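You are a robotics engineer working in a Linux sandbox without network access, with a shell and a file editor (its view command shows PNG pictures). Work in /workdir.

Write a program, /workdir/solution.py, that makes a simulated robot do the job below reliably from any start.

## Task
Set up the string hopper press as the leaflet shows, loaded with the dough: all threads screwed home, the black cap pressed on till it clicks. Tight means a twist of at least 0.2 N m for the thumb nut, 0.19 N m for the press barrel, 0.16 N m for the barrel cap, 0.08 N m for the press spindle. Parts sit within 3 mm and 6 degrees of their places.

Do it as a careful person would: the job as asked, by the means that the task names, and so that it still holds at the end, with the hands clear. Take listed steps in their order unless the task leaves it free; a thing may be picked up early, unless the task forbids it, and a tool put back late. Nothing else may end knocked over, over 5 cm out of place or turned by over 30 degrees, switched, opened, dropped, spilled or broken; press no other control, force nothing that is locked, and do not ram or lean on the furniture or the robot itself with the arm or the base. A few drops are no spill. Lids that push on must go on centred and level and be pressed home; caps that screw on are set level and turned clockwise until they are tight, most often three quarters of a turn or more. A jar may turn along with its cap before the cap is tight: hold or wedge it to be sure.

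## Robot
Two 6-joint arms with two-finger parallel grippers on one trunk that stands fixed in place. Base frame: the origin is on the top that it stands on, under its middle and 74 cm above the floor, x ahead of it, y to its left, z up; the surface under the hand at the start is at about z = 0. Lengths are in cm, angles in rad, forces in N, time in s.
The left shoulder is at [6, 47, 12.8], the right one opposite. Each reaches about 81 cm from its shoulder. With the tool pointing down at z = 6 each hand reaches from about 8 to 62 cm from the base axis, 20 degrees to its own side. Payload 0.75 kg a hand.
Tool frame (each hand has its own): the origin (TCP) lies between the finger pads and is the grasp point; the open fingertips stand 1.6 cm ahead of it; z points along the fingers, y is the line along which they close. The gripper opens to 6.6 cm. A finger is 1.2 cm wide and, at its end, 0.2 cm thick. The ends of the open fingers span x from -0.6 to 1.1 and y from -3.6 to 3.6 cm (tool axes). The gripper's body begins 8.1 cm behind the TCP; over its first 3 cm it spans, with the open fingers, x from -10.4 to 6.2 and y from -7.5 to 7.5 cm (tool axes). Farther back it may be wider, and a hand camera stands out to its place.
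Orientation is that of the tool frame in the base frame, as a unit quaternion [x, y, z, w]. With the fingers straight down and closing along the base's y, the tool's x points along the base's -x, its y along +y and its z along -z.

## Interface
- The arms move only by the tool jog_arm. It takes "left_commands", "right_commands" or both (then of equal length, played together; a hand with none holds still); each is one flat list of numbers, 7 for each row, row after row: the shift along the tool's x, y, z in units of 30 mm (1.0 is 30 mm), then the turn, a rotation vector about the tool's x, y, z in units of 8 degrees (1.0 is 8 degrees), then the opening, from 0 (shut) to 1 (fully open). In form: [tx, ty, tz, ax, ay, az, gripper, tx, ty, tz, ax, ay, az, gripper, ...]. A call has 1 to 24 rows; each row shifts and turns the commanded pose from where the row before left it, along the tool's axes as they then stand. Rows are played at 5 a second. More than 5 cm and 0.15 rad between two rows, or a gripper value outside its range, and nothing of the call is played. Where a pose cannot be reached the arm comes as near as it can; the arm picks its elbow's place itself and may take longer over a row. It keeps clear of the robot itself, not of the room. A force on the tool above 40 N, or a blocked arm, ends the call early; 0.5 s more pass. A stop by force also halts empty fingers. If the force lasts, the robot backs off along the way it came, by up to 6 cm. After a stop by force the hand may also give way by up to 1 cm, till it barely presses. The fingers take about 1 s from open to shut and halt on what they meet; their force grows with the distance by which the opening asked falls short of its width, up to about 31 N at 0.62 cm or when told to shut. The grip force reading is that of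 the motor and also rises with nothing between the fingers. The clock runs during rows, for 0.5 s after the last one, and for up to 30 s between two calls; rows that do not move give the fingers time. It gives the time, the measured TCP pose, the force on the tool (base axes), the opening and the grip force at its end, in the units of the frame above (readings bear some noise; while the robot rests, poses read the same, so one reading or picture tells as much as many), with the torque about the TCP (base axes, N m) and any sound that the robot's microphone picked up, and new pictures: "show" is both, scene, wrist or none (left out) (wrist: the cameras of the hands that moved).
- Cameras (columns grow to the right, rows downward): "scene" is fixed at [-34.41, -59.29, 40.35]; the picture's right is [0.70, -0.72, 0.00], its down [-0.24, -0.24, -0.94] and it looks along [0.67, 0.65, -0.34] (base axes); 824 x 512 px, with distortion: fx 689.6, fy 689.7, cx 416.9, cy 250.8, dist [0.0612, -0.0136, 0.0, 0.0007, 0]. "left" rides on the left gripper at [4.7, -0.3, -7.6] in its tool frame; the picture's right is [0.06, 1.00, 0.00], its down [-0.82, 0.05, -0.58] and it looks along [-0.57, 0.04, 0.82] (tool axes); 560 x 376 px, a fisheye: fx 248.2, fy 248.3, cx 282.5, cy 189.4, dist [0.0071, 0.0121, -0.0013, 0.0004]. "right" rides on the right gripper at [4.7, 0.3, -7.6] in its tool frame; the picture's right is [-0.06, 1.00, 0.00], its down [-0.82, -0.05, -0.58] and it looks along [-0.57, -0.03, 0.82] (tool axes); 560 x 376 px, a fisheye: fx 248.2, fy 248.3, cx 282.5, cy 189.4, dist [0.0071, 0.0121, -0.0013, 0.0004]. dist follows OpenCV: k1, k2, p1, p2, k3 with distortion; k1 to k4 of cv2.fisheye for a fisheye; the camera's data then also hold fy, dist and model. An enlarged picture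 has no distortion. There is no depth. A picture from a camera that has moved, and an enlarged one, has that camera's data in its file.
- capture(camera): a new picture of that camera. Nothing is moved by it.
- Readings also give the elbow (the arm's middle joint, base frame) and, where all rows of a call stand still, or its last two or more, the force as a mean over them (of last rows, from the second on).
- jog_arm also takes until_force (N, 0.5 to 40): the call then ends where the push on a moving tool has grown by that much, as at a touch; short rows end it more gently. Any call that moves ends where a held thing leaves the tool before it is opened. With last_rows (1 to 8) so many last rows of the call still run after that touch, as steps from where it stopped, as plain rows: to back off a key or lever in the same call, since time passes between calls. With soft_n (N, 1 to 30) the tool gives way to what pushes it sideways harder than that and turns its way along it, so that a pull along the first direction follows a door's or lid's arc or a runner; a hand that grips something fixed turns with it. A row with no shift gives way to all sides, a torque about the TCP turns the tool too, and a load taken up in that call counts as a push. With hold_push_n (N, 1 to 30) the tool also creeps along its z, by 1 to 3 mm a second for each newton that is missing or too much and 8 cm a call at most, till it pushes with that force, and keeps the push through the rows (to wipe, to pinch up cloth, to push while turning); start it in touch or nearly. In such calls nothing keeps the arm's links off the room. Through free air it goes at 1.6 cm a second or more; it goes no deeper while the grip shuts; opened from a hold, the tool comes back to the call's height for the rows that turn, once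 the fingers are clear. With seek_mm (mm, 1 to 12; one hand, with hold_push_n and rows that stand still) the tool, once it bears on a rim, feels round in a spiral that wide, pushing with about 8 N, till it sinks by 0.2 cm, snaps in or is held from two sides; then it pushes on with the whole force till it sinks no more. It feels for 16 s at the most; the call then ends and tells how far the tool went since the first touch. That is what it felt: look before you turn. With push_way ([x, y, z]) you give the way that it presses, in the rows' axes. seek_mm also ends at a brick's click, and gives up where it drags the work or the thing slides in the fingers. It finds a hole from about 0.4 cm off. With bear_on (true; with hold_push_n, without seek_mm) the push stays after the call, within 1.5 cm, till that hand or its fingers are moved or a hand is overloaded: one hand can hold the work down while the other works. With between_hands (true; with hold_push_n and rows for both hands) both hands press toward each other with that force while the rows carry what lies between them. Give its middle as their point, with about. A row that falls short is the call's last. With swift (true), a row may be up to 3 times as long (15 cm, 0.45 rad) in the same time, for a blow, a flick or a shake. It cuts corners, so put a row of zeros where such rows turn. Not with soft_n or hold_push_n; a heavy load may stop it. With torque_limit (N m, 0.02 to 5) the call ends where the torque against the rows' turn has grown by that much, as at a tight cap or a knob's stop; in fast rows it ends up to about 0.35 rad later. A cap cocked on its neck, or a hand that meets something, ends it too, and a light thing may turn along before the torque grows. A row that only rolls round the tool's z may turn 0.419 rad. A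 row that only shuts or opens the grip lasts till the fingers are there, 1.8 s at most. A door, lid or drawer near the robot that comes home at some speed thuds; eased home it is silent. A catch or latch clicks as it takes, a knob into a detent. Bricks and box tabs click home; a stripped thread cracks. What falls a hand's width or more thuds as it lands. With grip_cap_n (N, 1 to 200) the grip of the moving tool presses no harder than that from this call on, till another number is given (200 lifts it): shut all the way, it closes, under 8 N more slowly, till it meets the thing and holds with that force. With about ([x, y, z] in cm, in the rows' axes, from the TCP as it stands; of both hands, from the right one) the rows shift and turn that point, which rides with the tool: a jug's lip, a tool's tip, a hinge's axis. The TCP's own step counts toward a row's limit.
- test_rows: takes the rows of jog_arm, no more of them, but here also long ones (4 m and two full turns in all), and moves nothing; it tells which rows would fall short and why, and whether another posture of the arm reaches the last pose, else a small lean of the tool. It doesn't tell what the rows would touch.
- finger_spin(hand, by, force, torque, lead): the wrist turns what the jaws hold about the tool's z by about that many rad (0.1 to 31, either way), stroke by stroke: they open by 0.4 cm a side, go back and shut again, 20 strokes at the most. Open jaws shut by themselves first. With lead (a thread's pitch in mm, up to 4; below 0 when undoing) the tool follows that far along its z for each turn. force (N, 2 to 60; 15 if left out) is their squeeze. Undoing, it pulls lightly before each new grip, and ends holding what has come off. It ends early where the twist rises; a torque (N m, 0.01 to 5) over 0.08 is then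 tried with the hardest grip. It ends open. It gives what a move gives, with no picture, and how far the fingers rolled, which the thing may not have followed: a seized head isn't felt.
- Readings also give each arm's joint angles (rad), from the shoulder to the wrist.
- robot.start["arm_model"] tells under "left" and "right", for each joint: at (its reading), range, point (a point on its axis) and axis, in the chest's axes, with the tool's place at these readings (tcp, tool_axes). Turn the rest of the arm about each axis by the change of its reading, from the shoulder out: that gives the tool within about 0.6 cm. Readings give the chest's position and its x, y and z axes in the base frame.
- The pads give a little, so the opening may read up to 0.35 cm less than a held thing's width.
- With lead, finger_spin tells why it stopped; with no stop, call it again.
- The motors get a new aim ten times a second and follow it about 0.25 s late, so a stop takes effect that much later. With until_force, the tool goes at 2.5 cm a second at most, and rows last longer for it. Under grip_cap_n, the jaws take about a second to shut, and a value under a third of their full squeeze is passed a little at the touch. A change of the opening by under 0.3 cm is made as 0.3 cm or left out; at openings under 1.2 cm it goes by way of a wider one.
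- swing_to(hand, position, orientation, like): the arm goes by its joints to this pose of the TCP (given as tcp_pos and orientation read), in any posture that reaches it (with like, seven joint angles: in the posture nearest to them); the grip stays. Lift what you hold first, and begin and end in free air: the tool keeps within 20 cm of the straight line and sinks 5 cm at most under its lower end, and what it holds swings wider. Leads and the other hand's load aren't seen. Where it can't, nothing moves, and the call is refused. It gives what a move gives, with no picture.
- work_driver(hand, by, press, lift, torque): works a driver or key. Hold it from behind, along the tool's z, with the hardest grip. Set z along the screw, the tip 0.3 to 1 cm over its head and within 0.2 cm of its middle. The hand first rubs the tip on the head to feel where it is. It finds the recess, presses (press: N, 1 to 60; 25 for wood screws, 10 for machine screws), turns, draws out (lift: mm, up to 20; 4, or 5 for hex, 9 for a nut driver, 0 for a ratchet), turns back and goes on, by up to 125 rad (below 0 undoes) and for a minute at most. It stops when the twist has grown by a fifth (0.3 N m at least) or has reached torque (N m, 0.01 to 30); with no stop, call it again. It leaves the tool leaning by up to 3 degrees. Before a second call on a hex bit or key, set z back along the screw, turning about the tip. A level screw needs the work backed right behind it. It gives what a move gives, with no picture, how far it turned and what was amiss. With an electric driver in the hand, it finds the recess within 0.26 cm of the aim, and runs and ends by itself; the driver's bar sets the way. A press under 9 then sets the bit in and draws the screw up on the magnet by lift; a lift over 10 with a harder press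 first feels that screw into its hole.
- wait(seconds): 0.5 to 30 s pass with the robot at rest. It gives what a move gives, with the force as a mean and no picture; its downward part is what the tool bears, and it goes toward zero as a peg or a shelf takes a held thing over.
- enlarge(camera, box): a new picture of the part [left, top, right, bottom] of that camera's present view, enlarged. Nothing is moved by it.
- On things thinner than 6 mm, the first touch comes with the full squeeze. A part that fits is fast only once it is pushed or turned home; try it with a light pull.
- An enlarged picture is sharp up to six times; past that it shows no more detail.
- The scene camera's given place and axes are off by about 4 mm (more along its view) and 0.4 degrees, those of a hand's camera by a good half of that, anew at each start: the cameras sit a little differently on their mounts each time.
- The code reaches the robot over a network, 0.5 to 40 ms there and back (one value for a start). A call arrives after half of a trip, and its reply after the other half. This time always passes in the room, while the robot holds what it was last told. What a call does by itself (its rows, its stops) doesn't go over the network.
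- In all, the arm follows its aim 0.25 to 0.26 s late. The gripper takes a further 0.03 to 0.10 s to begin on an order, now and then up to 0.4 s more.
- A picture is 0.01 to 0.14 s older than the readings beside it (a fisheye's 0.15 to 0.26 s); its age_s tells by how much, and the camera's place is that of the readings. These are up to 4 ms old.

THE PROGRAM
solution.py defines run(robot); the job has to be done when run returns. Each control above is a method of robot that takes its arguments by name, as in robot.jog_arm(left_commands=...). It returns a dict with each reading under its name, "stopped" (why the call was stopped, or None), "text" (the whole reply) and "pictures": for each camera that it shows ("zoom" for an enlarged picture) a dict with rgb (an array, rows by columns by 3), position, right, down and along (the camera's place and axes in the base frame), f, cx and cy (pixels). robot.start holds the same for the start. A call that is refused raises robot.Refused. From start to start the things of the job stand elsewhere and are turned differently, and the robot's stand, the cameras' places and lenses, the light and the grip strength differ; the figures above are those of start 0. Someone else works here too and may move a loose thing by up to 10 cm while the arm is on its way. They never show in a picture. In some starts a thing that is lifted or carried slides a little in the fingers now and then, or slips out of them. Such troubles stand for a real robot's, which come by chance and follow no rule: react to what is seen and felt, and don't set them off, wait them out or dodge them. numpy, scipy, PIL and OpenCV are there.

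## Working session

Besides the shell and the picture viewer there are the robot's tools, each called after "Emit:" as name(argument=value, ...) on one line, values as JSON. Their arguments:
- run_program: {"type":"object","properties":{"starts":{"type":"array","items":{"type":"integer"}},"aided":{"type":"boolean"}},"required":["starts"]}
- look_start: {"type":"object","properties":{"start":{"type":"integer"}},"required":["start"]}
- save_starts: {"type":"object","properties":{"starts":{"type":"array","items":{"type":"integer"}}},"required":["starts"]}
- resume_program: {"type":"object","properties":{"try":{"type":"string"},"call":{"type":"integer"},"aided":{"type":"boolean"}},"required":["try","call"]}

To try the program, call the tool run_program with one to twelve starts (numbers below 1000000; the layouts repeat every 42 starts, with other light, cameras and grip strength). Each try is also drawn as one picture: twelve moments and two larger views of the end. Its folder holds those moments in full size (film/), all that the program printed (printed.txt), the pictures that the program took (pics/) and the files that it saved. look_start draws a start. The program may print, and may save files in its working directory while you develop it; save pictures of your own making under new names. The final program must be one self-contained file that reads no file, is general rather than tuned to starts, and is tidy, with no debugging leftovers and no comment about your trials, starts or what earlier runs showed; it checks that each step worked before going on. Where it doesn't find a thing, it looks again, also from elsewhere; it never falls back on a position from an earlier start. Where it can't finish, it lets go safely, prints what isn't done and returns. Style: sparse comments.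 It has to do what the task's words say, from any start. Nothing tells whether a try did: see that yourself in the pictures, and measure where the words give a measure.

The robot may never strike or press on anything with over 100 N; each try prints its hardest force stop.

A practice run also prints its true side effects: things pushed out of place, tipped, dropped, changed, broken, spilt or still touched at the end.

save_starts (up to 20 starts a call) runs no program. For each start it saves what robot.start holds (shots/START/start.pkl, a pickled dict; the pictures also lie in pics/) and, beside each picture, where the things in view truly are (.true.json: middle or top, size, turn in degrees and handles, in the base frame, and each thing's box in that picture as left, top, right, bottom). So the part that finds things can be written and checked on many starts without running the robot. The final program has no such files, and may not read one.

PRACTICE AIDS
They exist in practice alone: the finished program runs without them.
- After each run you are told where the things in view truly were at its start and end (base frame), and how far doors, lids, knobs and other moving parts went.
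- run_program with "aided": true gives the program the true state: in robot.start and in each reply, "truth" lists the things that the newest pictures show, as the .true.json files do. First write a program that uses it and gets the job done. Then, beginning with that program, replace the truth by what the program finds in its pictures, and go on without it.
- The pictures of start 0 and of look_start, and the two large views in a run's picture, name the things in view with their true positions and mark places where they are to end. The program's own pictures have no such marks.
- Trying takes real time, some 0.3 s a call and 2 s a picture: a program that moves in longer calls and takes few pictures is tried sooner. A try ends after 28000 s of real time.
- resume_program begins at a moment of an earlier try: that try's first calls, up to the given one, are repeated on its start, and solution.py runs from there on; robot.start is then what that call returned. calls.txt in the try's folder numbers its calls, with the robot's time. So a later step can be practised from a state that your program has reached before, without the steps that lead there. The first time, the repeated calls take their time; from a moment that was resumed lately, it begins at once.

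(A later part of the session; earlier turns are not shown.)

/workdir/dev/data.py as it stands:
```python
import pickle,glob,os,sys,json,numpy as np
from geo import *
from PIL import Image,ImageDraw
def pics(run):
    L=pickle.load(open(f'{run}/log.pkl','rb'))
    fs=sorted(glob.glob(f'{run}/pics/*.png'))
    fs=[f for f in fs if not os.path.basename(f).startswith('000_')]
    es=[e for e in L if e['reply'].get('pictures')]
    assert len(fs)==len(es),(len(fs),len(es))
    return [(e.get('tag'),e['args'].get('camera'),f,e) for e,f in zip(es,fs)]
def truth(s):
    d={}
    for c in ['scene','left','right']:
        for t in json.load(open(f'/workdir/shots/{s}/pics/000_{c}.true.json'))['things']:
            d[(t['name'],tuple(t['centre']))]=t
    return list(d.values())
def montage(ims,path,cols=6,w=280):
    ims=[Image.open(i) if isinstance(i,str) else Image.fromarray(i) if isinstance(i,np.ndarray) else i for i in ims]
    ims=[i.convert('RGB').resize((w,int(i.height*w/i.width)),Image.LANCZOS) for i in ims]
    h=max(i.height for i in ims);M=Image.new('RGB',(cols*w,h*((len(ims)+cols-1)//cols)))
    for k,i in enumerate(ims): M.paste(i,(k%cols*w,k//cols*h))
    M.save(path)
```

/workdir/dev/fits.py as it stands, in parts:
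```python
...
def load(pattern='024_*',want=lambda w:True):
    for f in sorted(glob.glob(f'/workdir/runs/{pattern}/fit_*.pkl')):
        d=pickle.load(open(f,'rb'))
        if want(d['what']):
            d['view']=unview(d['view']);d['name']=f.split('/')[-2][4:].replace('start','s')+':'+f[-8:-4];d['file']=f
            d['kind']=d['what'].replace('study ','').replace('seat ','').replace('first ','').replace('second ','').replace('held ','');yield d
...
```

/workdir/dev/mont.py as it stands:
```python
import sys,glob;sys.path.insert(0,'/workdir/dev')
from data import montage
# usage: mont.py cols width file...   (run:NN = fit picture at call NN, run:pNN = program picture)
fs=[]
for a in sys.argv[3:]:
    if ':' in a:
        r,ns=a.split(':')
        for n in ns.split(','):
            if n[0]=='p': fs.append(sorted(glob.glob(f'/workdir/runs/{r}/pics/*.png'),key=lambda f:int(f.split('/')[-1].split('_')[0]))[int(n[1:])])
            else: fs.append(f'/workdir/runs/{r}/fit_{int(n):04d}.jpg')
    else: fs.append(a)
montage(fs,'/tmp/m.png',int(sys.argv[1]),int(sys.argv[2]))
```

View /workdir/runs/031_start2/film.png

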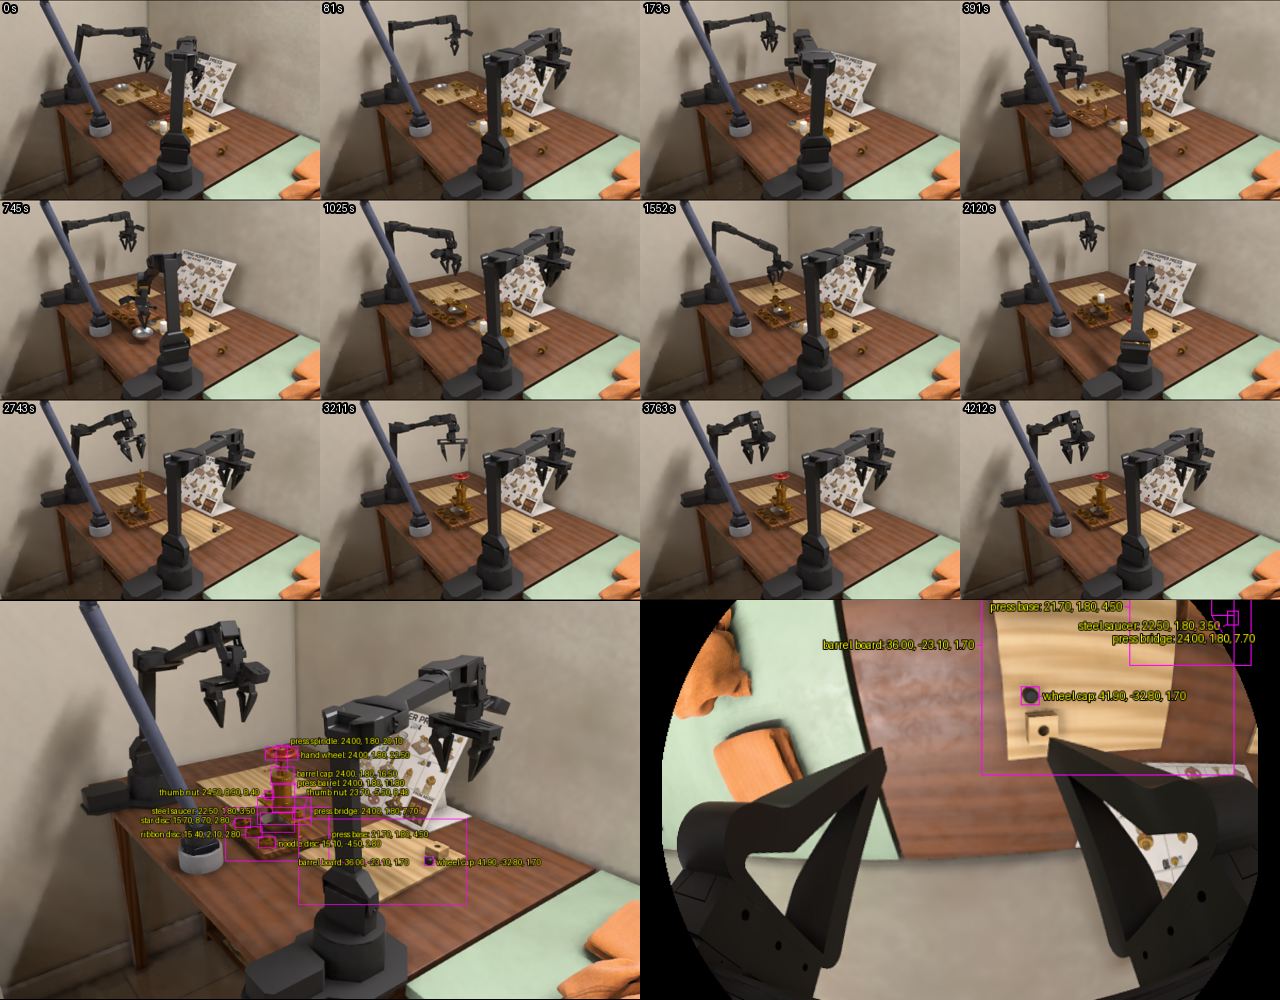

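```bash
cd /workdir && awk '$1>=1383 && $1<=1408' runs/031_start2/log.txt | cut -c1-250 | head -32; grep "seat saucer" runs/031_start2/log.txt | cut -c1-130;  python - <<'EOF'
import pickle,glob
for f in sorted(glob.glob('/workdir/runs/031_start2/looks_*.pkl')):
    T=pickle.load(open(f,'rb'))['truth'];print(f[-8:-4],[(k,T[k][0]['centre'],T[k][0]['tilt'],T[k][0]['yaw']) for k in('base','saucer','bridge') if k in T])
EOF
awk '$1>=2530 && $1<=2600' runs/031_start2/log.txt | cut -c1-170 | head -40
```

```text
 1385 #1609 stroke [1.] z 9.17 q5 0.99 T -0.05 gap 2.56 sq 22 [-2. 10.  0.]
 1387 #1612 tighten [  1.  46. -82.] z 9.20 q5 0.98 T 0.15 gap 2.52 sq 23 [ 1.  3. -8.]
 1387 #1614 tighten [  2.  46. -82.] z 9.21 q5 1.01 T 0.19 gap 2.50 sq 24 [ 0.  3. -8.]
 1388 #1616 tighten [  3.  46. -82.] z 9.22 q5 1.03 T 0.20 gap 2.48 sq 23 [ 1.  5. -7.]
 1389 #1618 tighten [  4.  46. -82.] z 9.23 q5 1.06 T 0.03 gap 2.46 sq 23 [ 0. 10. -9.]
 1390 #1620 tighten [  5.  46. -82.] z 9.24 q5 1.09 T -0.06 gap 2.39 sq 23 [ 3.  3. -8.]
 1390 #1622 tighten [  6.  46. -82.] z 9.24 q5 1.11 T 0.00 gap 2.37 sq 24 [ 3.  2. -7.]
 1391 #1624 tighten [  7.  46. -82.] z 9.24 q5 1.14 T 0.03 gap 2.35 sq 23 [ 3.  2. -6.]
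 1392 #1626 tighten [  8.  46. -82.] z 9.24 q5 1.16 T 0.09 gap 2.33 sq 23 [ 2.  2. -7.]
 1392 #1628 tighten [  9.  46. -82.] z 9.24 q5 1.18 T -0.01 gap 2.31 sq 23 [ 4. -0. -6.]
 1393 #1630 tighten [ 10.  47. -81.] z 9.23 q5 1.21 T 0.13 gap 2.29 sq 23 [  1.   6. -10.]
 1394 #1632 tighten [ 11.  46. -82.] z 9.24 q5 1.22 T 0.22 gap 2.27 sq 23 [ 4.  0. -6.]
 1395 #1634 tighten [ 12.  46. -82.] z 9.24 q5 1.24 T 0.33 gap 2.27 sq 23 [  1.   6. -11.]
 1396 #1636 tighten [ 13.  46. -81.] z 9.25 q5 1.27 T 0.15 gap 2.25 sq 23 [-0.  8. -9.]
 1396 #1638 tighten [ 14.  46. -81.] z 9.28 q5 1.30 T 0.13 gap 2.23 sq 23 [  2.   6. -10.]
 1398 #1639   !! stopped in row 1 (left hand): the held thing left the tool; the commanded pose is now the  []
 1398 #1640 tighten [ 15.  48. -80.] z 9.31 q5 1.34 T 0.00 gap 0.00 sq 16 [-1.  1.  2.]
 1398 #1642 tighten [ 16.  48. -80.] z 9.31 q5 1.36 T 0.03 gap 0.00 sq 16 [ 0. -1.  0.]
 1399 #1644 tighten [ 17.  48. -80.] z 9.31 q5 1.39 T 0.00 gap 0.00 sq 16 [ 0. -0.  0.]
 1400 #1646 tighten [ 18.  48. -80.] z 9.31 q5 1.41 T 0.03 gap 0.00 sq 16 [-0. -0.  0.]
 1401 #1648 tighten [ 19.  48. -80.] z 9.31 q5 1.43 T 0.02 gap 0.00 sq 16 [-0.  2. -0.]
 1401 #1650 tighten [ 20.  48. -80.] z 9.31 q5 1.46 T 0.06 gap 0.00 sq 17 [ 1. -0.  0.]
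 1402 #1652 tighten [ 21.  48. -80.] z 9.31 q5 1.48 T 0.05 gap 0.00 sq 17 [-1.  2. -1.]
 1403 #1654 tighten [ 22.  48. -80.] z 9.32 q5 1.51 T 0.04 gap 0.00 sq 17 [1. 1. 0.]
 1404 #1656 tighten [ 23.  48. -80.] z 9.31 q5 1.53 T 0.01 gap 0.00 sq 16 [ 1.  1. -0.]
 1404 #1658 tighten [ 24.  48. -80.] z 9.31 q5 1.55 T 0.03 gap 0.00 sq 16 [1. 2. 0.]
 1405 #1660 tighten [ 25.  48. -80.] z 9.31 q5 1.59 T 0.03 gap 0.00 sq 16 [ 0.  1. -1.]
 1406 #1662 tighten [ 26.  48. -80.] z 9.31 q5 1.60 T 0.07 gap 0.00 sq 17 [2. 0. 0.]
 1407 #1663 height [-0.02  6.  ] z 9.31 q5 1.60 T 0.04 gap 0.00 sq 16 [ 2. -0.  1.]
  872 #879 seat saucer r 0.73 n349 [-0.06 -0.11  0.03] [-0.1  0.1 -0. ] ERR [0.04 0.37 0.1 ] tilt 0/0
0159 [('base', [41.2, 7.4, 4.5], 0, -91.0), ('saucer', [34.5, 42.0, 1.9], 0, -90.0), ('bridge', [46.0, 37.5, 2.6], 0, -90.0)]
0335 [('base', [19.9, 3.3, 4.5], 0, -82.0), ('saucer', [34.5, 42.0, 1.9], 0, -90.0), ('bridge', [46.0, 37.5, 2.6], 0, -90.0)]
0701 [('base', [19.9, 3.3, 4.5], 0, -82.0), ('saucer', [17.7, 0.2, 4.0], 10, -37.0), ('bridge', [46.0, 37.5, 2.6], 0, -90.0)]
0992 [('base', [19.9, 3.3, 4.5], 0, -82.0), ('saucer', [22.2, 3.5, 3.2], 0, -43.0), ('bridge', [22.2, 3.7, 7.7], 0, -82.0)]
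2079 [('base', [21.2, 1.4, 4.5], 0, -95.0), ('saucer', [23.5, 1.1, 3.2], 0, -56.0), ('bridge', [23.5, 1.3, 7.7], 0, -95.0)]
2245 [('base', [21.2, 1.4, 4.5], 0, -95.0), ('saucer', [21.9, 1.4, 3.5], 5, -52.0), ('bridge', [23.5, 1.3, 7.7], 0, -95.0)]
2589 [('base', [21.2, 1.4, 4.5], 0, -95.0), ('saucer', [21.9, 1.4, 3.5], 5, -52.0), ('bridge', [23.5, 1.3, 7.7], 0, -95.0)]
 2533 #2699 stroke [0.] z 19.51 q5 -0.01 T 0.00 gap 2.46 sq 23 [-0. -1. -7.]
 2537 #2701 stroke [0.] z 19.78 q5 2.84 T 0.01 gap 2.46 sq 23 [ 6. 15.  2.]
 2537 #2701 height [1.23 1.77] z 19.78 q5 2.84 T 0.01 gap 2.46 sq 23 [ 6. 15.  2.]
 2543 #2707 regrip r 0.30 n1009 [ 0.2  -0.04 -0.63] [-0.   0.2 -0.3] 
 2545 #2709 centred r off [-0.03  0.04 -0.03] [-0.1 -0.4  0.1] gap 3.84 sq 0.1 F [ -4. -15.  -6.]
 2550 #2713 stroke [0.] z 19.71 q5 -0.01 T -0.01 gap 2.46 sq 23 [ 4. 10.  0.]
 2554 #2715 stroke [0.] z 20.08 q5 2.84 T 0.01 gap 2.46 sq 23 [ 6. 15.  2.]
 2554 #2715 height [1.51 2.67] z 20.08 q5 2.84 T 0.01 gap 2.46 sq 23 [ 6. 15.  2.]
 2561 #2721 regrip r 0.18 n1022 [ 0.07 -0.07 -0.3 ] [ 0.1 -0.1  0. ] 
 2561 #2721 TROUBLE the cap is not seen between the fingers
 2563 #2723 station r 0.42 n556 [ 0.02 -0.05  0.01] [-0.1 -0.1  0.3] ERR [-0.55  0.54 -0.07] tilt 0/0 dyaw 0
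 2563 #2724 mate r 0.47 n1144 [ 0.05 -0.08  0.09] [-0.1  0.2  0.3] 
 2563 #2724 seat cap r 0.62 n480 [-0.05 -0.   -0.1 ] [ 0.1 -0.3  0. ] ERR [ 0.02  0.39 -0.01] tilt 0/0
 2563 #2724 verify l [0.12 0.21 0.07 0.  ] [ 0.01 -0.06 -0.1 ]
 2563 #2724 verify l [0.12 0.21 0.07 0.  ] [ 0.01 -0.06 -0.1 ]
 2563 #2724 verify l [0.12 0.21 0.07 0.  ] [ 0.01 -0.06 -0.1 ]
 2577 #2730 station l 0.41 n748 [ 0.01  0.11 -0.19] [ 0.3 -0.2 -0.6] ERR [-0.55  0.5  -0.16] tilt 0/0 dyaw 0
 2580 #2734 regrip l 0.45 n860 [ 0.04 -0.02  0.03] [ 0.1  0.  -0. ] 
 2584 #2736 centred l off [ 0.05 -0.03 -0.06] [-0.1 -0.2 -0.1] gap 3.89 sq 0.0 F [ 1. -1. -3.]
 2590 #2740 stroke [0.] z 18.77 q5 -0.00 T 0.04 gap 2.46 sq 23 [ 0. -1.  4.]
 2595 #2742 stroke [0.] z 18.67 q5 2.83 T 0.08 gap 2.46 sq 23 [ 2. -7.  2.]
 2595 #2742 height [0.41 3.57] z 18.67 q5 2.83 T 0.08 gap 2.46 sq 23 [ 2. -7.  2.]
```

```bash
cd /workdir && awk '$1>=1010 && $1<=1225' runs/031_start3/log.txt | cut -c1-330 | head -40; awk '$1>=2480 && $1<=2534' runs/031_start2/log.txt | cut -c1-170; ls runs/031_start3/fit_1[012]*.jpg | head -20 | tr '\n' ' '; python dev/mont.py 3 500 031_start3:967,1083,1106,1283 031_start13:514 031_start8:1295
```

```text
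 1014 #1033 study bridge l 0.49 n1112 [0.06 0.04 0.11] [ 0.5  0.6 -0. ] ERR [ 0.05  0.21 -0.  ] tilt 9/8
 1023 #1074 relay l [10. 18.  0.] [0. 0. 1.] bridge (0.24, 0.24, 5.58, 0.6, 31, 0.55, False)
 1030 #1078 bridge l 0.65 n427 [-0.06  0.07 -0.08] [-1.6 -0.7 -0.1] ERR [-0.01  0.29 -0.07] tilt 7/8
 1040 #1088   !! stopped in row 2 (left hand): the force on the tool passed its limit at 40 N (the readings []
 1040 #1088 TROUBLE the left arm was stopped: stopped in row 2 (left hand): the force on the tool passed its limit at 40 N (the re
 1054 #1098 study bridge l 0.51 n1082 [ 0.1  -0.07 -0.11] [-1.8 -0.7  0.1] ERR [ 0.08  0.24 -0.18] tilt 6/8
 1070 #1106 bridge l 0.64 n444 [-0.04 -0.02  0.07] [ 1.8  0.4 -0.1] ERR [ 0.05  0.2  -0.11] tilt 7/8
 1076 #1111   !! stopped in row 2 (left hand): the force on the tool passed its limit at 42 N (the readings []
 1076 #1111 TROUBLE the left arm was stopped: stopped in row 2 (left hand): the force on the tool passed its limit at 42 N (the re
 1090 #1121 study bridge l 0.65 n939 [ 0.03  0.03 -0.04] [ 0.5  0.1 -0. ] ERR [ 0.08  0.22 -0.15] tilt 8/8
 1099 #1155 relay l [10. 18.  0.] [0. 0. 1.] bridge (0.24, 0.24, 5.58, 0.6, 31, 0.55, False)
 1106 #1159 bridge l 0.64 n442 [-0.01 -0.09  0.05] [-0.6 -0.1  0. ] ERR [ 0.07  0.14 -0.1 ] tilt 7/8
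 1113 #1165   !! stopped in row 2 (left hand): the force on the tool passed its limit at 40 N (the readings []
 1113 #1165 TROUBLE the left arm was stopped: stopped in row 2 (left hand): the force on the tool passed its limit at 40 N (the re
 1126 #1175 study bridge l 0.64 n941 [-0.02  0.12 -0.04] [ 0.7  0.2 -0. ] ERR [ 0.05  0.25 -0.15] tilt 8/8
 1136 #1209 relay l [10. 18.  0.] [0. 0. 1.] bridge (0.24, 0.24, 5.58, 0.6, 31, 0.55, False)
 1142 #1213 bridge l 0.64 n444 [-0.04 -0.03  0.05] [-0.6 -0.1  0.1] ERR [ 0.01  0.23 -0.1 ] tilt 7/8
 1150 #1220   !! stopped in row 2 (left hand): the force on the tool passed its limit at 40 N (the readings []
 1150 #1220 TROUBLE the left arm was stopped: stopped in row 2 (left hand): the force on the tool passed its limit at 40 N (the re
 1164 #1230 study bridge l 0.42 n1091 [ 0.04 -0.03 -0.  ] [-0.2 -0.6  0.8] ERR [ 0.04  0.19 -0.1 ] tilt 7/8
 1184 #1252 bridge r 0.66 n418 [ 0.11 -0.    0.09] [ 0.5  0.5 -0.7] ERR [ 0.15  0.19 -0.01] tilt 7/8
 1196 #1264 settled r off [-0.1   0.23  0.39] [ 1.1 -0.2  0. ] gap 6.46 sq 0.0 F [0. 2. 5.]
 1197 #1265 rested r off [-0.14  0.21  0.4 ] [ 1.  -0.3  0. ] gap 6.49 sq 0.1 F [0. 8. 0.]
 1198 #1267 not held: gap 0.48
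 1200 #1268 TROUBLE the fingers missed the bridge
 1222 #1283 study bridge l 0.57 n965 [-0.2   2.1  -0.52] [ -0.8 -11.2 171.2] ERR [ 0.15  0.18 -0.02] tilt 0/0 dyaw -0
 2480 #2658 held cap r 0.70 n355 [-0.08  0.01  0.12] [-0.1 -0.1 -0.5] 
 2480 #2658 held cap r 0.71 n355 [-0.08  0.01  0.12] [-0.2 -0.1 -0.3] 
 2491 #2662 station r 0.44 n520 [-0.04  0.15 -0.17] [ 0.2  0.1 -0.8] ERR [-0.56  0.58 -0.08] tilt 0/0 dyaw 0
 2491 #2663 mate r 0.60 n599 [ 0.06 -0.06  0.18] [ 0.1 -0.1  0. ] 
 2491 #2664 held cap r 0.65 n449 [ 0.    0.   -0.01] [ 0. -0. -0.] 
 2491 #2664 held cap r 0.65 n449 [ 0.    0.   -0.01] [ 0.1 -0.  -0. ] 
 2500 #2672 held cap r 0.55 n449 [ 0.   -0.   -0.01] [ 0.6 -0.2  0.2] 
 2500 #2672 held cap r 0.56 n449 [ 0.   -0.   -0.01] [ 0.6 -0.2  0.1] 
 2507 #2679 hover r off [ 0.01 -0.03  0.02] [ 0.2 -0.  -0.2] gap 2.46 sq 23.4 F [-2. -4. -6.]
 2509 #2680 dip r off [0.08 0.11 0.54] [ 0.6 -0.3  0.1] gap 2.46 sq 22.3 F [1. 1. 3.] 0.6200000000000001
 2511 #2681 sink r off [-0.1  -0.04 -0.13] [ 0.8 -0.2  0.1] gap 2.46 sq 22.8 F [ 7. 19.  3.] 0.3
 2511 #2683 held cap r 0.52 n450 [ 0.02 -0.01  0.01] [-0.  -0.5  0.3] 
 2511 #2683 held cap r 0.52 n453 [ 0.01 -0.01  0.01] [-0.1 -0.5  0.2] 
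 2515 #2685 stroke [0.] z 19.44 q5 0.13 T 0.03 gap 2.46 sq 23 [ 4. 10. -0.]
 2518 #2687 stroke [0.] z 19.59 q5 2.84 T 0.01 gap 2.46 sq 22 [ 7. 15.  1.]
 2518 #2687 height [0.88 0.86] z 19.59 q5 2.84 T 0.01 gap 2.46 sq 22 [ 7. 15.  1.]
 2526 #2693 regrip r 0.56 n1033 [ 0.06  0.13 -0.21] [ 0.  -0.1  0. ] 
 2528 #2695 centred r off [-0.02  0.01  0.01] [ 0.2 -0.4 -0.1] gap 3.84 sq 0.0 F [ -6. -14.  -5.]
 2533 #2699 stroke [0.] z 19.51 q5 -0.01 T 0.00 gap 2.46 sq 23 [-0. -1. -7.]
runs/031_start3/fit_1000.jpg runs/031_start3/fit_1033.jpg runs/031_start3/fit_1078.jpg runs/031_start3/fit_1098.jpg runs/031_start3/fit_1106.jpg runs/031_start3/fit_1121.jpg runs/031_start3/fit_1159.jpg runs/031_start3/fit_1175.jpg runs/031_start3/fit_1213.jpg runs/031_start3/fit_1230.jpg runs/031_start3/fit_1252.jpg runs/031_start3/fit_1267.jpg runs/031_start3/fit_1283.jpg runs/031_start3/fit_1289.jpg runs/031_start3/fit_1297.jpg runs/031_start3/fit_1297b.jpg Traceback (most recent call last):
  File "/workdir/dev/mont.py", line 12, in <module>
    montage(fs,'/tmp/m.png',int(sys.argv[1]),int(sys.argv[2]))
    ~~~~~~~^^^^^^^^^^^^^^^^^^^^^^^^^^^^^^^^^^^^^^^^^^^^^^^^^^^
  File "/workdir/dev/data.py", line 18, in montage
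    ims=[Image.open(i) if isinstance(i,str) else Image.fromarray(i) if isinstance(i,np.ndarray) else i for i in ims]
         ~~~~~~~~~~^^^
    fp = builtins.open(filename, "rb")
FileNotFoundError: [Errno 2] No such file or directory: '/workdir/runs/031_start3/fit_1083.jpg'
```

View /tmp/m.png

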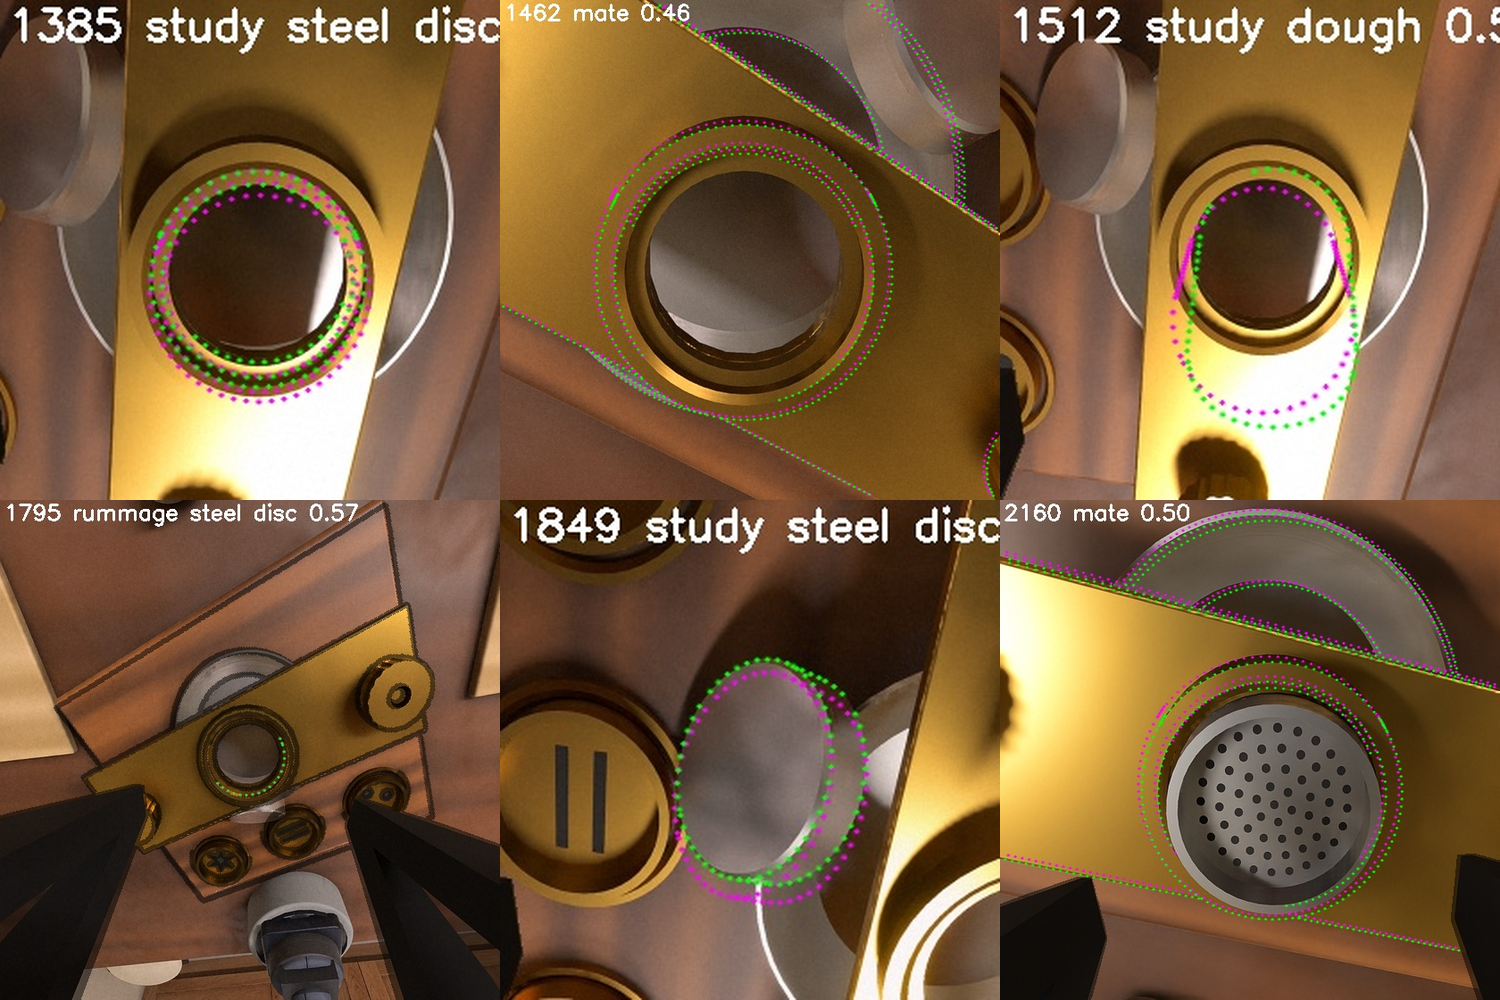

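```bash
cd /workdir && wc -l src/*.py && cat src/j_job.py
```

```text
   103 src/a_geometry.py
   192 src/b_solids.py
    69 src/c_parts.py
   250 src/d_view.py
   363 src/e_arm.py
   249 src/f_room.py
   189 src/g_sight.py
   388 src/g_spot.py
   321 src/h_hands.py
   146 src/i_base.py
   386 src/j_job.py
  2656 total


# ---------------------------------------------------------------- the job

LEANS = (0, 15, -15, 30, -30, 45, -45, 55, -55)
ALL_LEANS = LEANS + (70, -70, 90, -90, 110, -110, 135, -135)
# a part's home (on the base, or on the spindle), what it goes onto, and the height and radius of that mouth
Step = namedtuple("Step", "name home mate entry radius")
STEPS = [
    *[Step(name, home, None, 0.3, 2.4) for name, home in NESTS.items()],
    Step("saucer", AXIS @ shift(z=PLATE), None, 0.3, 4.0),
    Step("bridge", AXIS @ shift(z=POST_TOP), None, 2.0, 7.5),
    Step("first nut", POSTS[0] @ shift(z=7.48), None, 1.52, 0.8),
    Step("second nut", POSTS[1] @ shift(z=7.48), None, 1.52, 0.8),
    Step("steel disc", AXIS @ shift(z=7.91), "bridge", 0.5, 2.3),
    Step("dough", AXIS @ shift(z=8.19), "steel disc", 0.8, 2.0),
    Step("barrel", AXIS @ shift(z=7.48), "bridge", 0.93, 2.5),
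    Step("piston", AXIS @ shift(z=12.99), "barrel", 3.03, 2.3),
    Step("cap", AXIS @ shift(z=14.9), "barrel", 1.12, 2.4),
    Step("spindle", AXIS @ shift(z=15.93), "cap", 2.3, 1.0),
    Step("wheel", shift(z=5.77), "spindle", 1.56, 1.2),
    Step("black cap", shift(z=7.35), "spindle", 0.95, 1.0),
]
OVERHEAD = {"barrel": 5.5, "wheel": 2.5}
UNCOVERED = {**dict.fromkeys(NESTS), "saucer": "bridge", "steel disc": "dough", "dough": "barrel"}
CLICK_TRAVEL = 0.22


class Job:
    def __init__(self, robot):
        self.arms = []
        self.arms += [Arm(robot, hand, self.arms) for hand in ("left", "right")]
        self.room = Room(self.arms)
        self.eyes = Eyes(self.room)
        self.finder, self.hands = Finder(self.room, self.eyes), Hands(self.room, self.eyes)
        self.room.things = {step.name: Thing(step.name, "nut" if "nut" in step.name else step.name) for step in STEPS}

    def left(self):
        return [step for step in STEPS if not self.room.things[step.name].done]

    def study_base(self, arm):
        """Looks at the base from several sides to learn the arm's faults."""
        room, eyes, views = self.room, self.eyes, []
        room.make_way(arm)
        for k in range(12):
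            want = downward(2.4 * k, (0, 25, 40)[k % 3] * DEG, 1.7 * k)
            distance = (18, 12, 14, 22)[k % 4]
            q = vantage(room, arm, carry(room.base, (0, 0, 3)), (4.7 - 0.15 * distance, 0, distance), (0, 15, 30, 45),
                        lambda M: 6 * norm(M[:, :3, :3] - want, axis=(1, 2)), 2.5)
            if q is None or len(views) == 6:
                continue
            room.travel(arm, q)
            arm.rest()
            view, rough = arm.picture(), max(2.5 / (1 + len(views)) ** 1.5, 0.6)
            fit = match([view], BASE, [room.base], rough, 0.04 * rough)
            fit = refine([view], BASE, fit.pose, belief(fit.pose, 3, 0.15), 2)
            note("study", arm, fit, room.base)
            if fit.score > 0.45:
                views.append(view)
                eyes.sightings.add(view, fit)
                room.set_base(eyes.sightings.solve())
        if len(views) < 4:
            raise Trouble("the base is not seen well enough")
        return views

    def get_bearings(self):
        """Learns the faults of the arms, and where the base, the furniture and the parts are."""
        room = self.room
        for arm in self.arms:
            room.make_way(None)
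            if not any(arm.sight_fingers() for _ in self.finder.rolled(arm, arm.q, arm.q[5] + np.array([0, 1, -1, 2]))):
                raise Trouble(f"the {arm.hand} fingers are not seen")
        views = [arm.picture() for arm in self.arms]
        self.eyes.sightings = Sightings(self.arms)
        views += self.finder.find_base((33, 2), np.arange(40) * np.pi / 20)
        for arm in self.arms:
            views += self.study_base(arm)
        room.anchor = find_boards([view.arm.masked(view, view.q, view.gap) for view in views])
        room.boards = [room.anchor] * 2
        self.finder.survey()
        room.unseen = []

    def free_spots(self, thing, R, spacing):
        """Poses with the axes R on the boards and the table, and how much room each has round it."""
        room, rim = self.room, (OUTLINES[thing.kind] - thing.shape.middle) @ R.T
        points = np.mgrid[8:52:spacing, -42:48:spacing, 0:1].reshape(3, -1).T
        reach = norm(rim[:, :2], axis=1).max()
        edges = Shape(*zip(BOARDS, room.boards)).distance(points + 0.45 * Z, 12.0)
        inset = np.array([reach + 0.8, reach + 0.8, -1])
        inside = Shape(*[(Block(b.low + inset, b.high - inset), M) for b, M in zip(BOARDS, room.boards)]).distance(points) < 0
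        points[inside, 2] = 0.9
        others = Shape(*room.fixed(), *room.rests(), *room.loose([thing]))
        space = others.distance(points + 0.5 * Z, 15.0) - reach
        good = (inside | (edges > reach + 0.8)) & (space > 1.5)
        origins = points[good] - rim[:, 2].min() * Z - R @ thing.shape.middle
        return np.reshape([frame(R, origin) for origin in origins], (-1, 4, 4)), np.minimum(space[good], 5.0)

    def plan_relay(self, thing, grip, goal, leans, lift):
        """A way to stand or lay a thing down where an arm can take it on to its goal, if it has one."""
        hands, usual, resting = self.hands, GRIPS[thing.kind], LOOKS[thing.kind].resting
        takings = {(arm, lean): hands.ease(arm, thing, grip, thing.pose, lean, 3.0) for arm in self.arms for lean in ALL_LEANS}
        if np.isinf(min(takings.values())):
            return None
        found = [self.free_spots(thing, np.eye(3), 2.0)] if 0 in resting else []
        found += [self.free_spots(thing, about_z(a) @ about_y(slant * DEG), 4.0)
                  for slant in resting if 45 < slant < 100 for a in np.arange(12) * np.pi / 6]
        spots, space = (np.concatenate(column) for column in zip(*found))
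        floor = floor_height(self.room, spots[:, :3] @ np.r_[thing.shape.middle, 1])[0]

        def at_spots(arm, grip, lean, cost):
            if np.isinf(cost):
                return np.full(len(spots), 40.0)
            poses, balls = spots[:, None] @ grasps(grip, [lean])[0][::3], hand_balls(approach_gap(grip))
            lowest = poses[..., 2, 3] + (poses[..., 2, :3] @ balls[:, :3].T - balls[:, 3]).min(-1)
            return cost + np.where(lowest > floor[:, None] + 0.1, hands.costs(arm, poses, 3.0)[1], 40.0).min(1, initial=40.0)

        cost = 2 * np.min([at_spots(arm, grip, lean, taking) for (arm, lean), taking in takings.items()], 0)
        cost += np.min([at_spots(arm, usual, lean, hands.ease(arm, thing, usual, goal, lean, lift))
                        for arm in self.arms for lean in leans] or [0], 0)
        cost += 2 * (spots[:, 2, 2] < 0.9) - space + norm(spots[:, :3, 3] - thing.middle(), axis=1) / 20
        first = None
        for _ in range(25):
            spot = spots[cost.argmin()]
            cost += 2 * (norm(spots[:, :3, 3] - spot[:3, 3], axis=1) < 7) * (spots[:, :3, 2] @ spot[:3, 2] > 0.8)
            plan = hands.plan(thing, grip, thing.pose, spot, ALL_LEANS, 3.0)
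            if plan and (not leans or hands.plan(thing, usual, spot, goal, leans, lift)):
                return plan
            first = first or plan
        return first

    def relay(self, thing, goal=None, leans=(), lift=0.0):
        """Moves a thing to a better place; tells whether any grip can take it."""
        for grip in makeshifts(thing.kind):
            plan = self.plan_relay(thing, grip, goal, leans, lift)
            if plan:
                _, arm, grasp, spot = plan
                note("relay", arm, spot[:3, 3], spot[:3, 2], thing.name, grip[1:])
                self.hands.take(arm, thing, grip, grasp)
                self.hands.set_down(arm, spot)
                return True
        return False

    def make_room(self, thing):
        """Moves the nearest neighbour of a thing that is hemmed in; with none to move, the fingers may brush past."""
        gap = lambda other: other.solid().distance(carry(thing.pose, OUTLINES[thing.kind]), 9.0).min()
        others = [other for other in self.room.things.values() if other is not thing and other.pose is not None and other.seat is None]
        for other in sorted(others, key=gap):
            if gap(other) < 4 and not other.shifted:
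                other.shifted = True
                self.finder.locate(other)
                if self.relay(other):
                    return
        thing.leeway = min(thing.leeway + 0.2, 0.6)

    def put_aside(self, arm):
        """Lays a badly held load down on a free spot."""
        thing, solids = arm.load, self.room.solids()
        held = (arm.tool() @ thing.in_hand)[:3, :3]
        for drop in (0, 0.5, 1.2):
            for R in (swing(held[:, 2], Z) @ held, held, (FLIP @ thing.in_hand)[:3, :3]):
                found = [self.free_spots(thing, about_z(a) @ R, 4.0) for a in np.arange(8) * np.pi / 4]
                spots, space = (np.concatenate(column) for column in zip(*found))
                spots[:, 2, 3] += drop
                poses = spots @ inverse(thing.in_hand)
                cost = self.hands.costs(arm, poses, 3.0)[1] - space + norm(poses[:, :3, 3] - arm.tool()[:3, 3], axis=1) / 15
                for k in np.argsort(cost)[:40]:
                    if np.isfinite(cost[k]) and self.hands.room_for(arm, poses[k], thing.grip, solids) > 0.05:
                        return self.hands.set_down(arm, spots[k], False)
        raise Trouble(f"there is no place to put the {thing.name} down")

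    def home(self, step):
        return self.room.things["spindle"].seat @ step.home if step.mate == "spindle" else step.home

    def fetch(self, thing, step):
        """Gets a part into the hand that can put it in its place."""
        lift = OVERHEAD.get(step.name, step.entry) + 2.0
        leans = LEANS[:1] if thing.kind == "nut" else LEANS[:5] if step.mate == "spindle" else LEANS
        for _ in range(6):
            self.finder.locate(thing)
            goal, poses = self.room.base @ self.home(step), [thing.pose]
            if thing.kind == "dough":
                poses.append(turned(thing.pose, np.pi * thing.pose[:3, 0], thing.shape.middle))
                poses.sort(key=tilt)
            for some in ([0], leans):
                for thing.pose in poses:
                    plan = self.hands.plan(thing, GRIPS[thing.kind], thing.pose, goal, some, lift)
                    if plan:
                        self.hands.take(plan[1], thing, GRIPS[thing.kind], plan[2])
                        return plan[1]
            thing.pose = poses[0]
            if not self.relay(thing, goal, leans, lift):
                self.make_room(thing)
        raise Trouble(f"the {thing.name} could not be brought to the press")

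    def line_up(self, arm, step):
        """Holds the load just over the mouth of its seat; returns its home on the base and in the room."""
        room, eyes, hands, thing = self.room, self.eyes, self.hands, arm.load
        room.make_way(arm)
        top, seat = OVERHEAD.get(step.name, step.entry), self.home(step)
        seat = seat @ hands.placing(arm, room.base @ seat, top + 2.0, thing.kind in THREADS and in_line(thing))
        mouth = seat @ shift(z=step.entry)
        points = carry(room.base @ mouth, np.c_[circle(step.radius), np.zeros(24)])
        room.travel(arm, eyes.outlook(arm, room.base @ seat @ shift(z=top + 2.0) @ inverse(thing.in_hand), points))
        arm.rest()
        eyes.station(arm)
        goal = eyes.mate(arm, room.things.get(step.mate), mouth[:3, 3], max(step.radius + 1.5, 4.0)) @ seat
        eyes.held_thing(arm)
        room.travel(arm, arm.solve(moved(goal, (top + 1.5) * Z) @ inverse(thing.in_hand))[0], 1.5)
        hands.lower(arm, goal, [top + 0.25], 0.05 if top == step.entry else 0.1)
        return seat, goal

    def insert(self, arm, step):
        """Puts the load in its place; where it is held in line with its thread, screws it on at once."""
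        hands, thing, thread = self.hands, arm.load, THREADS.get(arm.load.kind)
        seat, goal = self.line_up(arm, step)
        self.eyes.check_hold(arm)
        if step.name in OVERHEAD:
            hands.lower(arm, goal, np.arange(OVERHEAD[step.name] - 1.5, step.entry + 1, -1.5), 0.1)
            hands.lower(arm, goal, [step.entry + 0.25])
        short = thread.length if thread else CLICK_TRAVEL * (thing.kind == "black cap")
        arm.clicked, thing.turns = False, 0.0
        try:
            hands.sink(arm, moved(goal, short * Z), step.entry - short)
            if thing.kind == "black cap":
                hands.press(arm)
        except Trouble:
            if not (thing.kind == "black cap" and arm.clicked):
                raise
        if thread:
            self.eyes.check_hold(arm)
        if thread and in_line(thing):
            return hands.screw(arm, thing, goal)
        hands.release(arm)
        thing.seat = seat @ shift(z=short * bool(thread))
        hands.back_off(arm)

    def turn_home(self, step):
        """Puts an open hand straight over a part that sits on its thread, and screws it down."""
        room, thing, options = self.room, self.room.things[step.name], []
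        poses = righted(thing.pose) @ grasps(thing.grip, [0])[0][:24]
        for arm in self.arms:
            q, cost = self.hands.costs(arm, poses, 3.5)
            options += [(c + abs(joints[5] - np.pi + STROKE), arm, pose) for joints, c, pose in zip(q, cost, poses)]
        cost, arm, pose = min(options, key=lambda option: option[0])
        if not np.isfinite(cost):
            raise Trouble(f"no arm can turn the {thing.name}")
        room.make_way(arm)
        arm.grip(approach_gap(thing.grip), 200)
        room.travel(arm, arm.solve(pose @ shift(z=-2.5))[0])
        arm.rest()
        self.eyes.station(arm)
        self.hands.screw(arm, thing, room.base @ step.home)

    def misfit(self, step, home, seat):
        """How far a part is from sitting right, as a share of what is allowed."""
        thing = self.room.things[step.name]
        off, yaw = carry(inverse(home) @ seat, thing.shape.middle) - thing.shape.middle, turn_vector(unspun(home, seat))[2]
        yaw = wrap(yaw, 2 * np.pi / FOLDS[thing.kind]) if thing.kind in FOLDS and thing.kind != "spindle" else 0
        faults = (norm(off[:2]) / (0.2 if step.entry < 0.5 else 0.3 if step.entry < 0.9 else 0.5), abs(off[2]) / (0.45 if step.entry > 0.9 else 0.3),
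                  tilt(seat) / (4.5 * DEG), abs(yaw) / ((12 if thing.kind == "wheel" else 4) * DEG))
        note("verify", self.arms[0], np.array(faults), off)
        return max(faults)

    def verify(self, step):
        """Checks by eye that a part sits at its home, or on its thread above it; else it counts as loose again."""
        room, thing, home = self.room, self.room.things[step.name], self.home(step)
        if thing.kind in THREADS and not thing.tight:
            home = home @ shift(z=np.clip(thing.seat[2, 3] - home[2, 3], 0, THREADS[thing.kind].length))
        thing.seat = home @ unspun(home, thing.seat)
        room.set_base(room.base)
        seen = lambda fit: fit.score > 0.27
        right = lambda fit: seen(fit) and self.misfit(step, home, fit.pose) < min(1 + 0.03 * thing.rejections ** 2, 1.35)
        fits = [self.eyes.seat_of(arm, thing) for arm in self.arms if norm(arm.tool()[:3, 3] - thing.middle()) < 10]
        if not any(map(right, fits)):
            arm, q = self.finder.over(thing.middle(), thing.shape.radius + 4)
            rolls = wrap(q[5] + np.array([0, 2.1, -2.1])) * 0.93 if arm else []
            fits += [self.eyes.seat_of(arm, thing) for _ in self.finder.rolled(arm, q, sorted(rolls))]
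        fit = max(fits, key=lambda fit: fit.score + 0.05 * right(fit), default=Fit(home))
        if right(fit) or thing.tight and not seen(fit):
            thing.seat = home @ unspun(home, fit.pose)
            return room.set_base(room.base)
        thing.pose, thing.tight = room.base @ (fit.pose if seen(fit) else home), False
        thing.turns, thing.rejections = thing.turns - 1, thing.rejections + 1
        thing.seat = inverse(room.base) @ thing.pose if thing.turns > 0 else None
        raise Trouble(f"the {thing.name} does not sit right")

    def recover(self, worn):
        """Gets the hands out of tight places, sorts out what they hold, and finds the base if it has gone."""
        for arm in self.arms:
            if arm.load and not self.hands.holds(arm, arm.load.grip):
                arm.load.lose(carry(arm.tool() @ arm.load.in_hand, arm.load.shape.middle))
                arm.load.fallen, arm.load = True, None
            if not arm.load and arm.gap < 3.5 and arm.opening == 0:
                arm.grip(3.6, 200, 2)
            self.room.withdraw(arm)
            worn |= bool(arm.load) and arm.load.grip != GRIPS[arm.load.kind]
            if arm.load and not worn:
                try:
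                    arm.rest()
                    self.eyes.held_thing(arm)
                except Trouble:
                    worn = True
            if arm.load and worn:
                self.put_aside(arm)
        if self.eyes.base_lost:
            self.finder.find_base(self.room.base[:2, 3], planar(self.room.base)[0, 2] + np.arange(-5, 6) * 0.15)

    def after_fall(self, step):
        """Finds a part that fell near the base, gets it off unless it dropped into its place, and doubts the parts there."""
        room, thing = self.room, self.room.things[step.name]
        home = self.home(step) @ shift(z=THREADS[thing.kind].length if thing.kind in THREADS else 0)
        near = lambda pose, reach: norm((thing.last - pose[:3, 3])[:2]) < reach
        if thing.pose is None and near(room.base @ home, 6) and not thing.misses:
            thing.pose = room.base @ home
            self.finder.study(thing, True)
        if near(room.base, 20):
            for name, cover in UNCOVERED.items():
                room.things[name].done &= cover is not None and room.things[cover].seat is not None
            if thing.pose is None or thing.misses:
                self.finder.locate(thing)
            seat = inverse(room.base) @ thing.pose
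            if self.misfit(step, home, seat) < 2.5:
                thing.seat = seat if thing.kind == "piston" else None
            elif floor_height(room, thing.middle())[1][0] == 2 and not self.relay(thing):
                thing.leeway = min(thing.leeway + 0.3, 0.6)
                raise Trouble(f"the {thing.name} lies out of reach on the base")
        thing.fallen = False

    def advance(self):
        """Does the first step that is not done."""
        things = self.room.things
        fallen = [step for step in STEPS if things[step.name].fallen]
        for arm in self.arms:
            if arm.load and (fallen or arm.load.name != self.left()[0].name):
                self.put_aside(arm)
        for step in fallen:
            self.after_fall(step)
        step = self.left()[0]
        thing = things[step.name]
        if thing.misses > 1 and thing.turns <= 0:
            thing.lose()
        if thing.seat is None:
            holder = next((arm for arm in self.arms if arm.load), None)
            self.insert(holder or self.fetch(thing, step), step)
        if thing.kind in THREADS and not thing.tight:
            self.verify(step)
            self.turn_home(step)
        self.verify(step)
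        thing.done = True

    def persist(self, action, tries):
        """Tries an action again after each trouble; a load that has failed twice is taken anew."""
        failures = 0
        for attempt in range(tries):
            try:
                if attempt:
                    self.recover(failures > 1)
                    failures *= any(arm.load for arm in self.arms)
                return action()
            except Trouble as trouble:
                note("TROUBLE", self.arms[0], str(trouble))
                failures += any(arm.load is not None for arm in self.arms)
                if attempt == tries - 1:
                    raise

    def finish(self):
        """Puts down whatever is still held and takes the hands away."""
        for action in (lambda: self.recover(True), lambda: self.room.make_way(None)):
            try:
                action()
            except Trouble as trouble:
                print("While clearing away:", trouble)


def run(robot):
    job = Job(robot)
    try:
        job.persist(job.get_bearings, 3)
        job.persist(lambda: bring_base(job.room, job.eyes), 4)
        for _ in range(3 * len(STEPS)):
            if job.left():
                job.persist(job.advance, 14)
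    except Trouble as trouble:
        print(f"Stopped: {trouble}.")
    job.finish()
    print("Not in place: " + ", ".join(step.name for step in job.left()) if job.left() else "The press is set up.")
```

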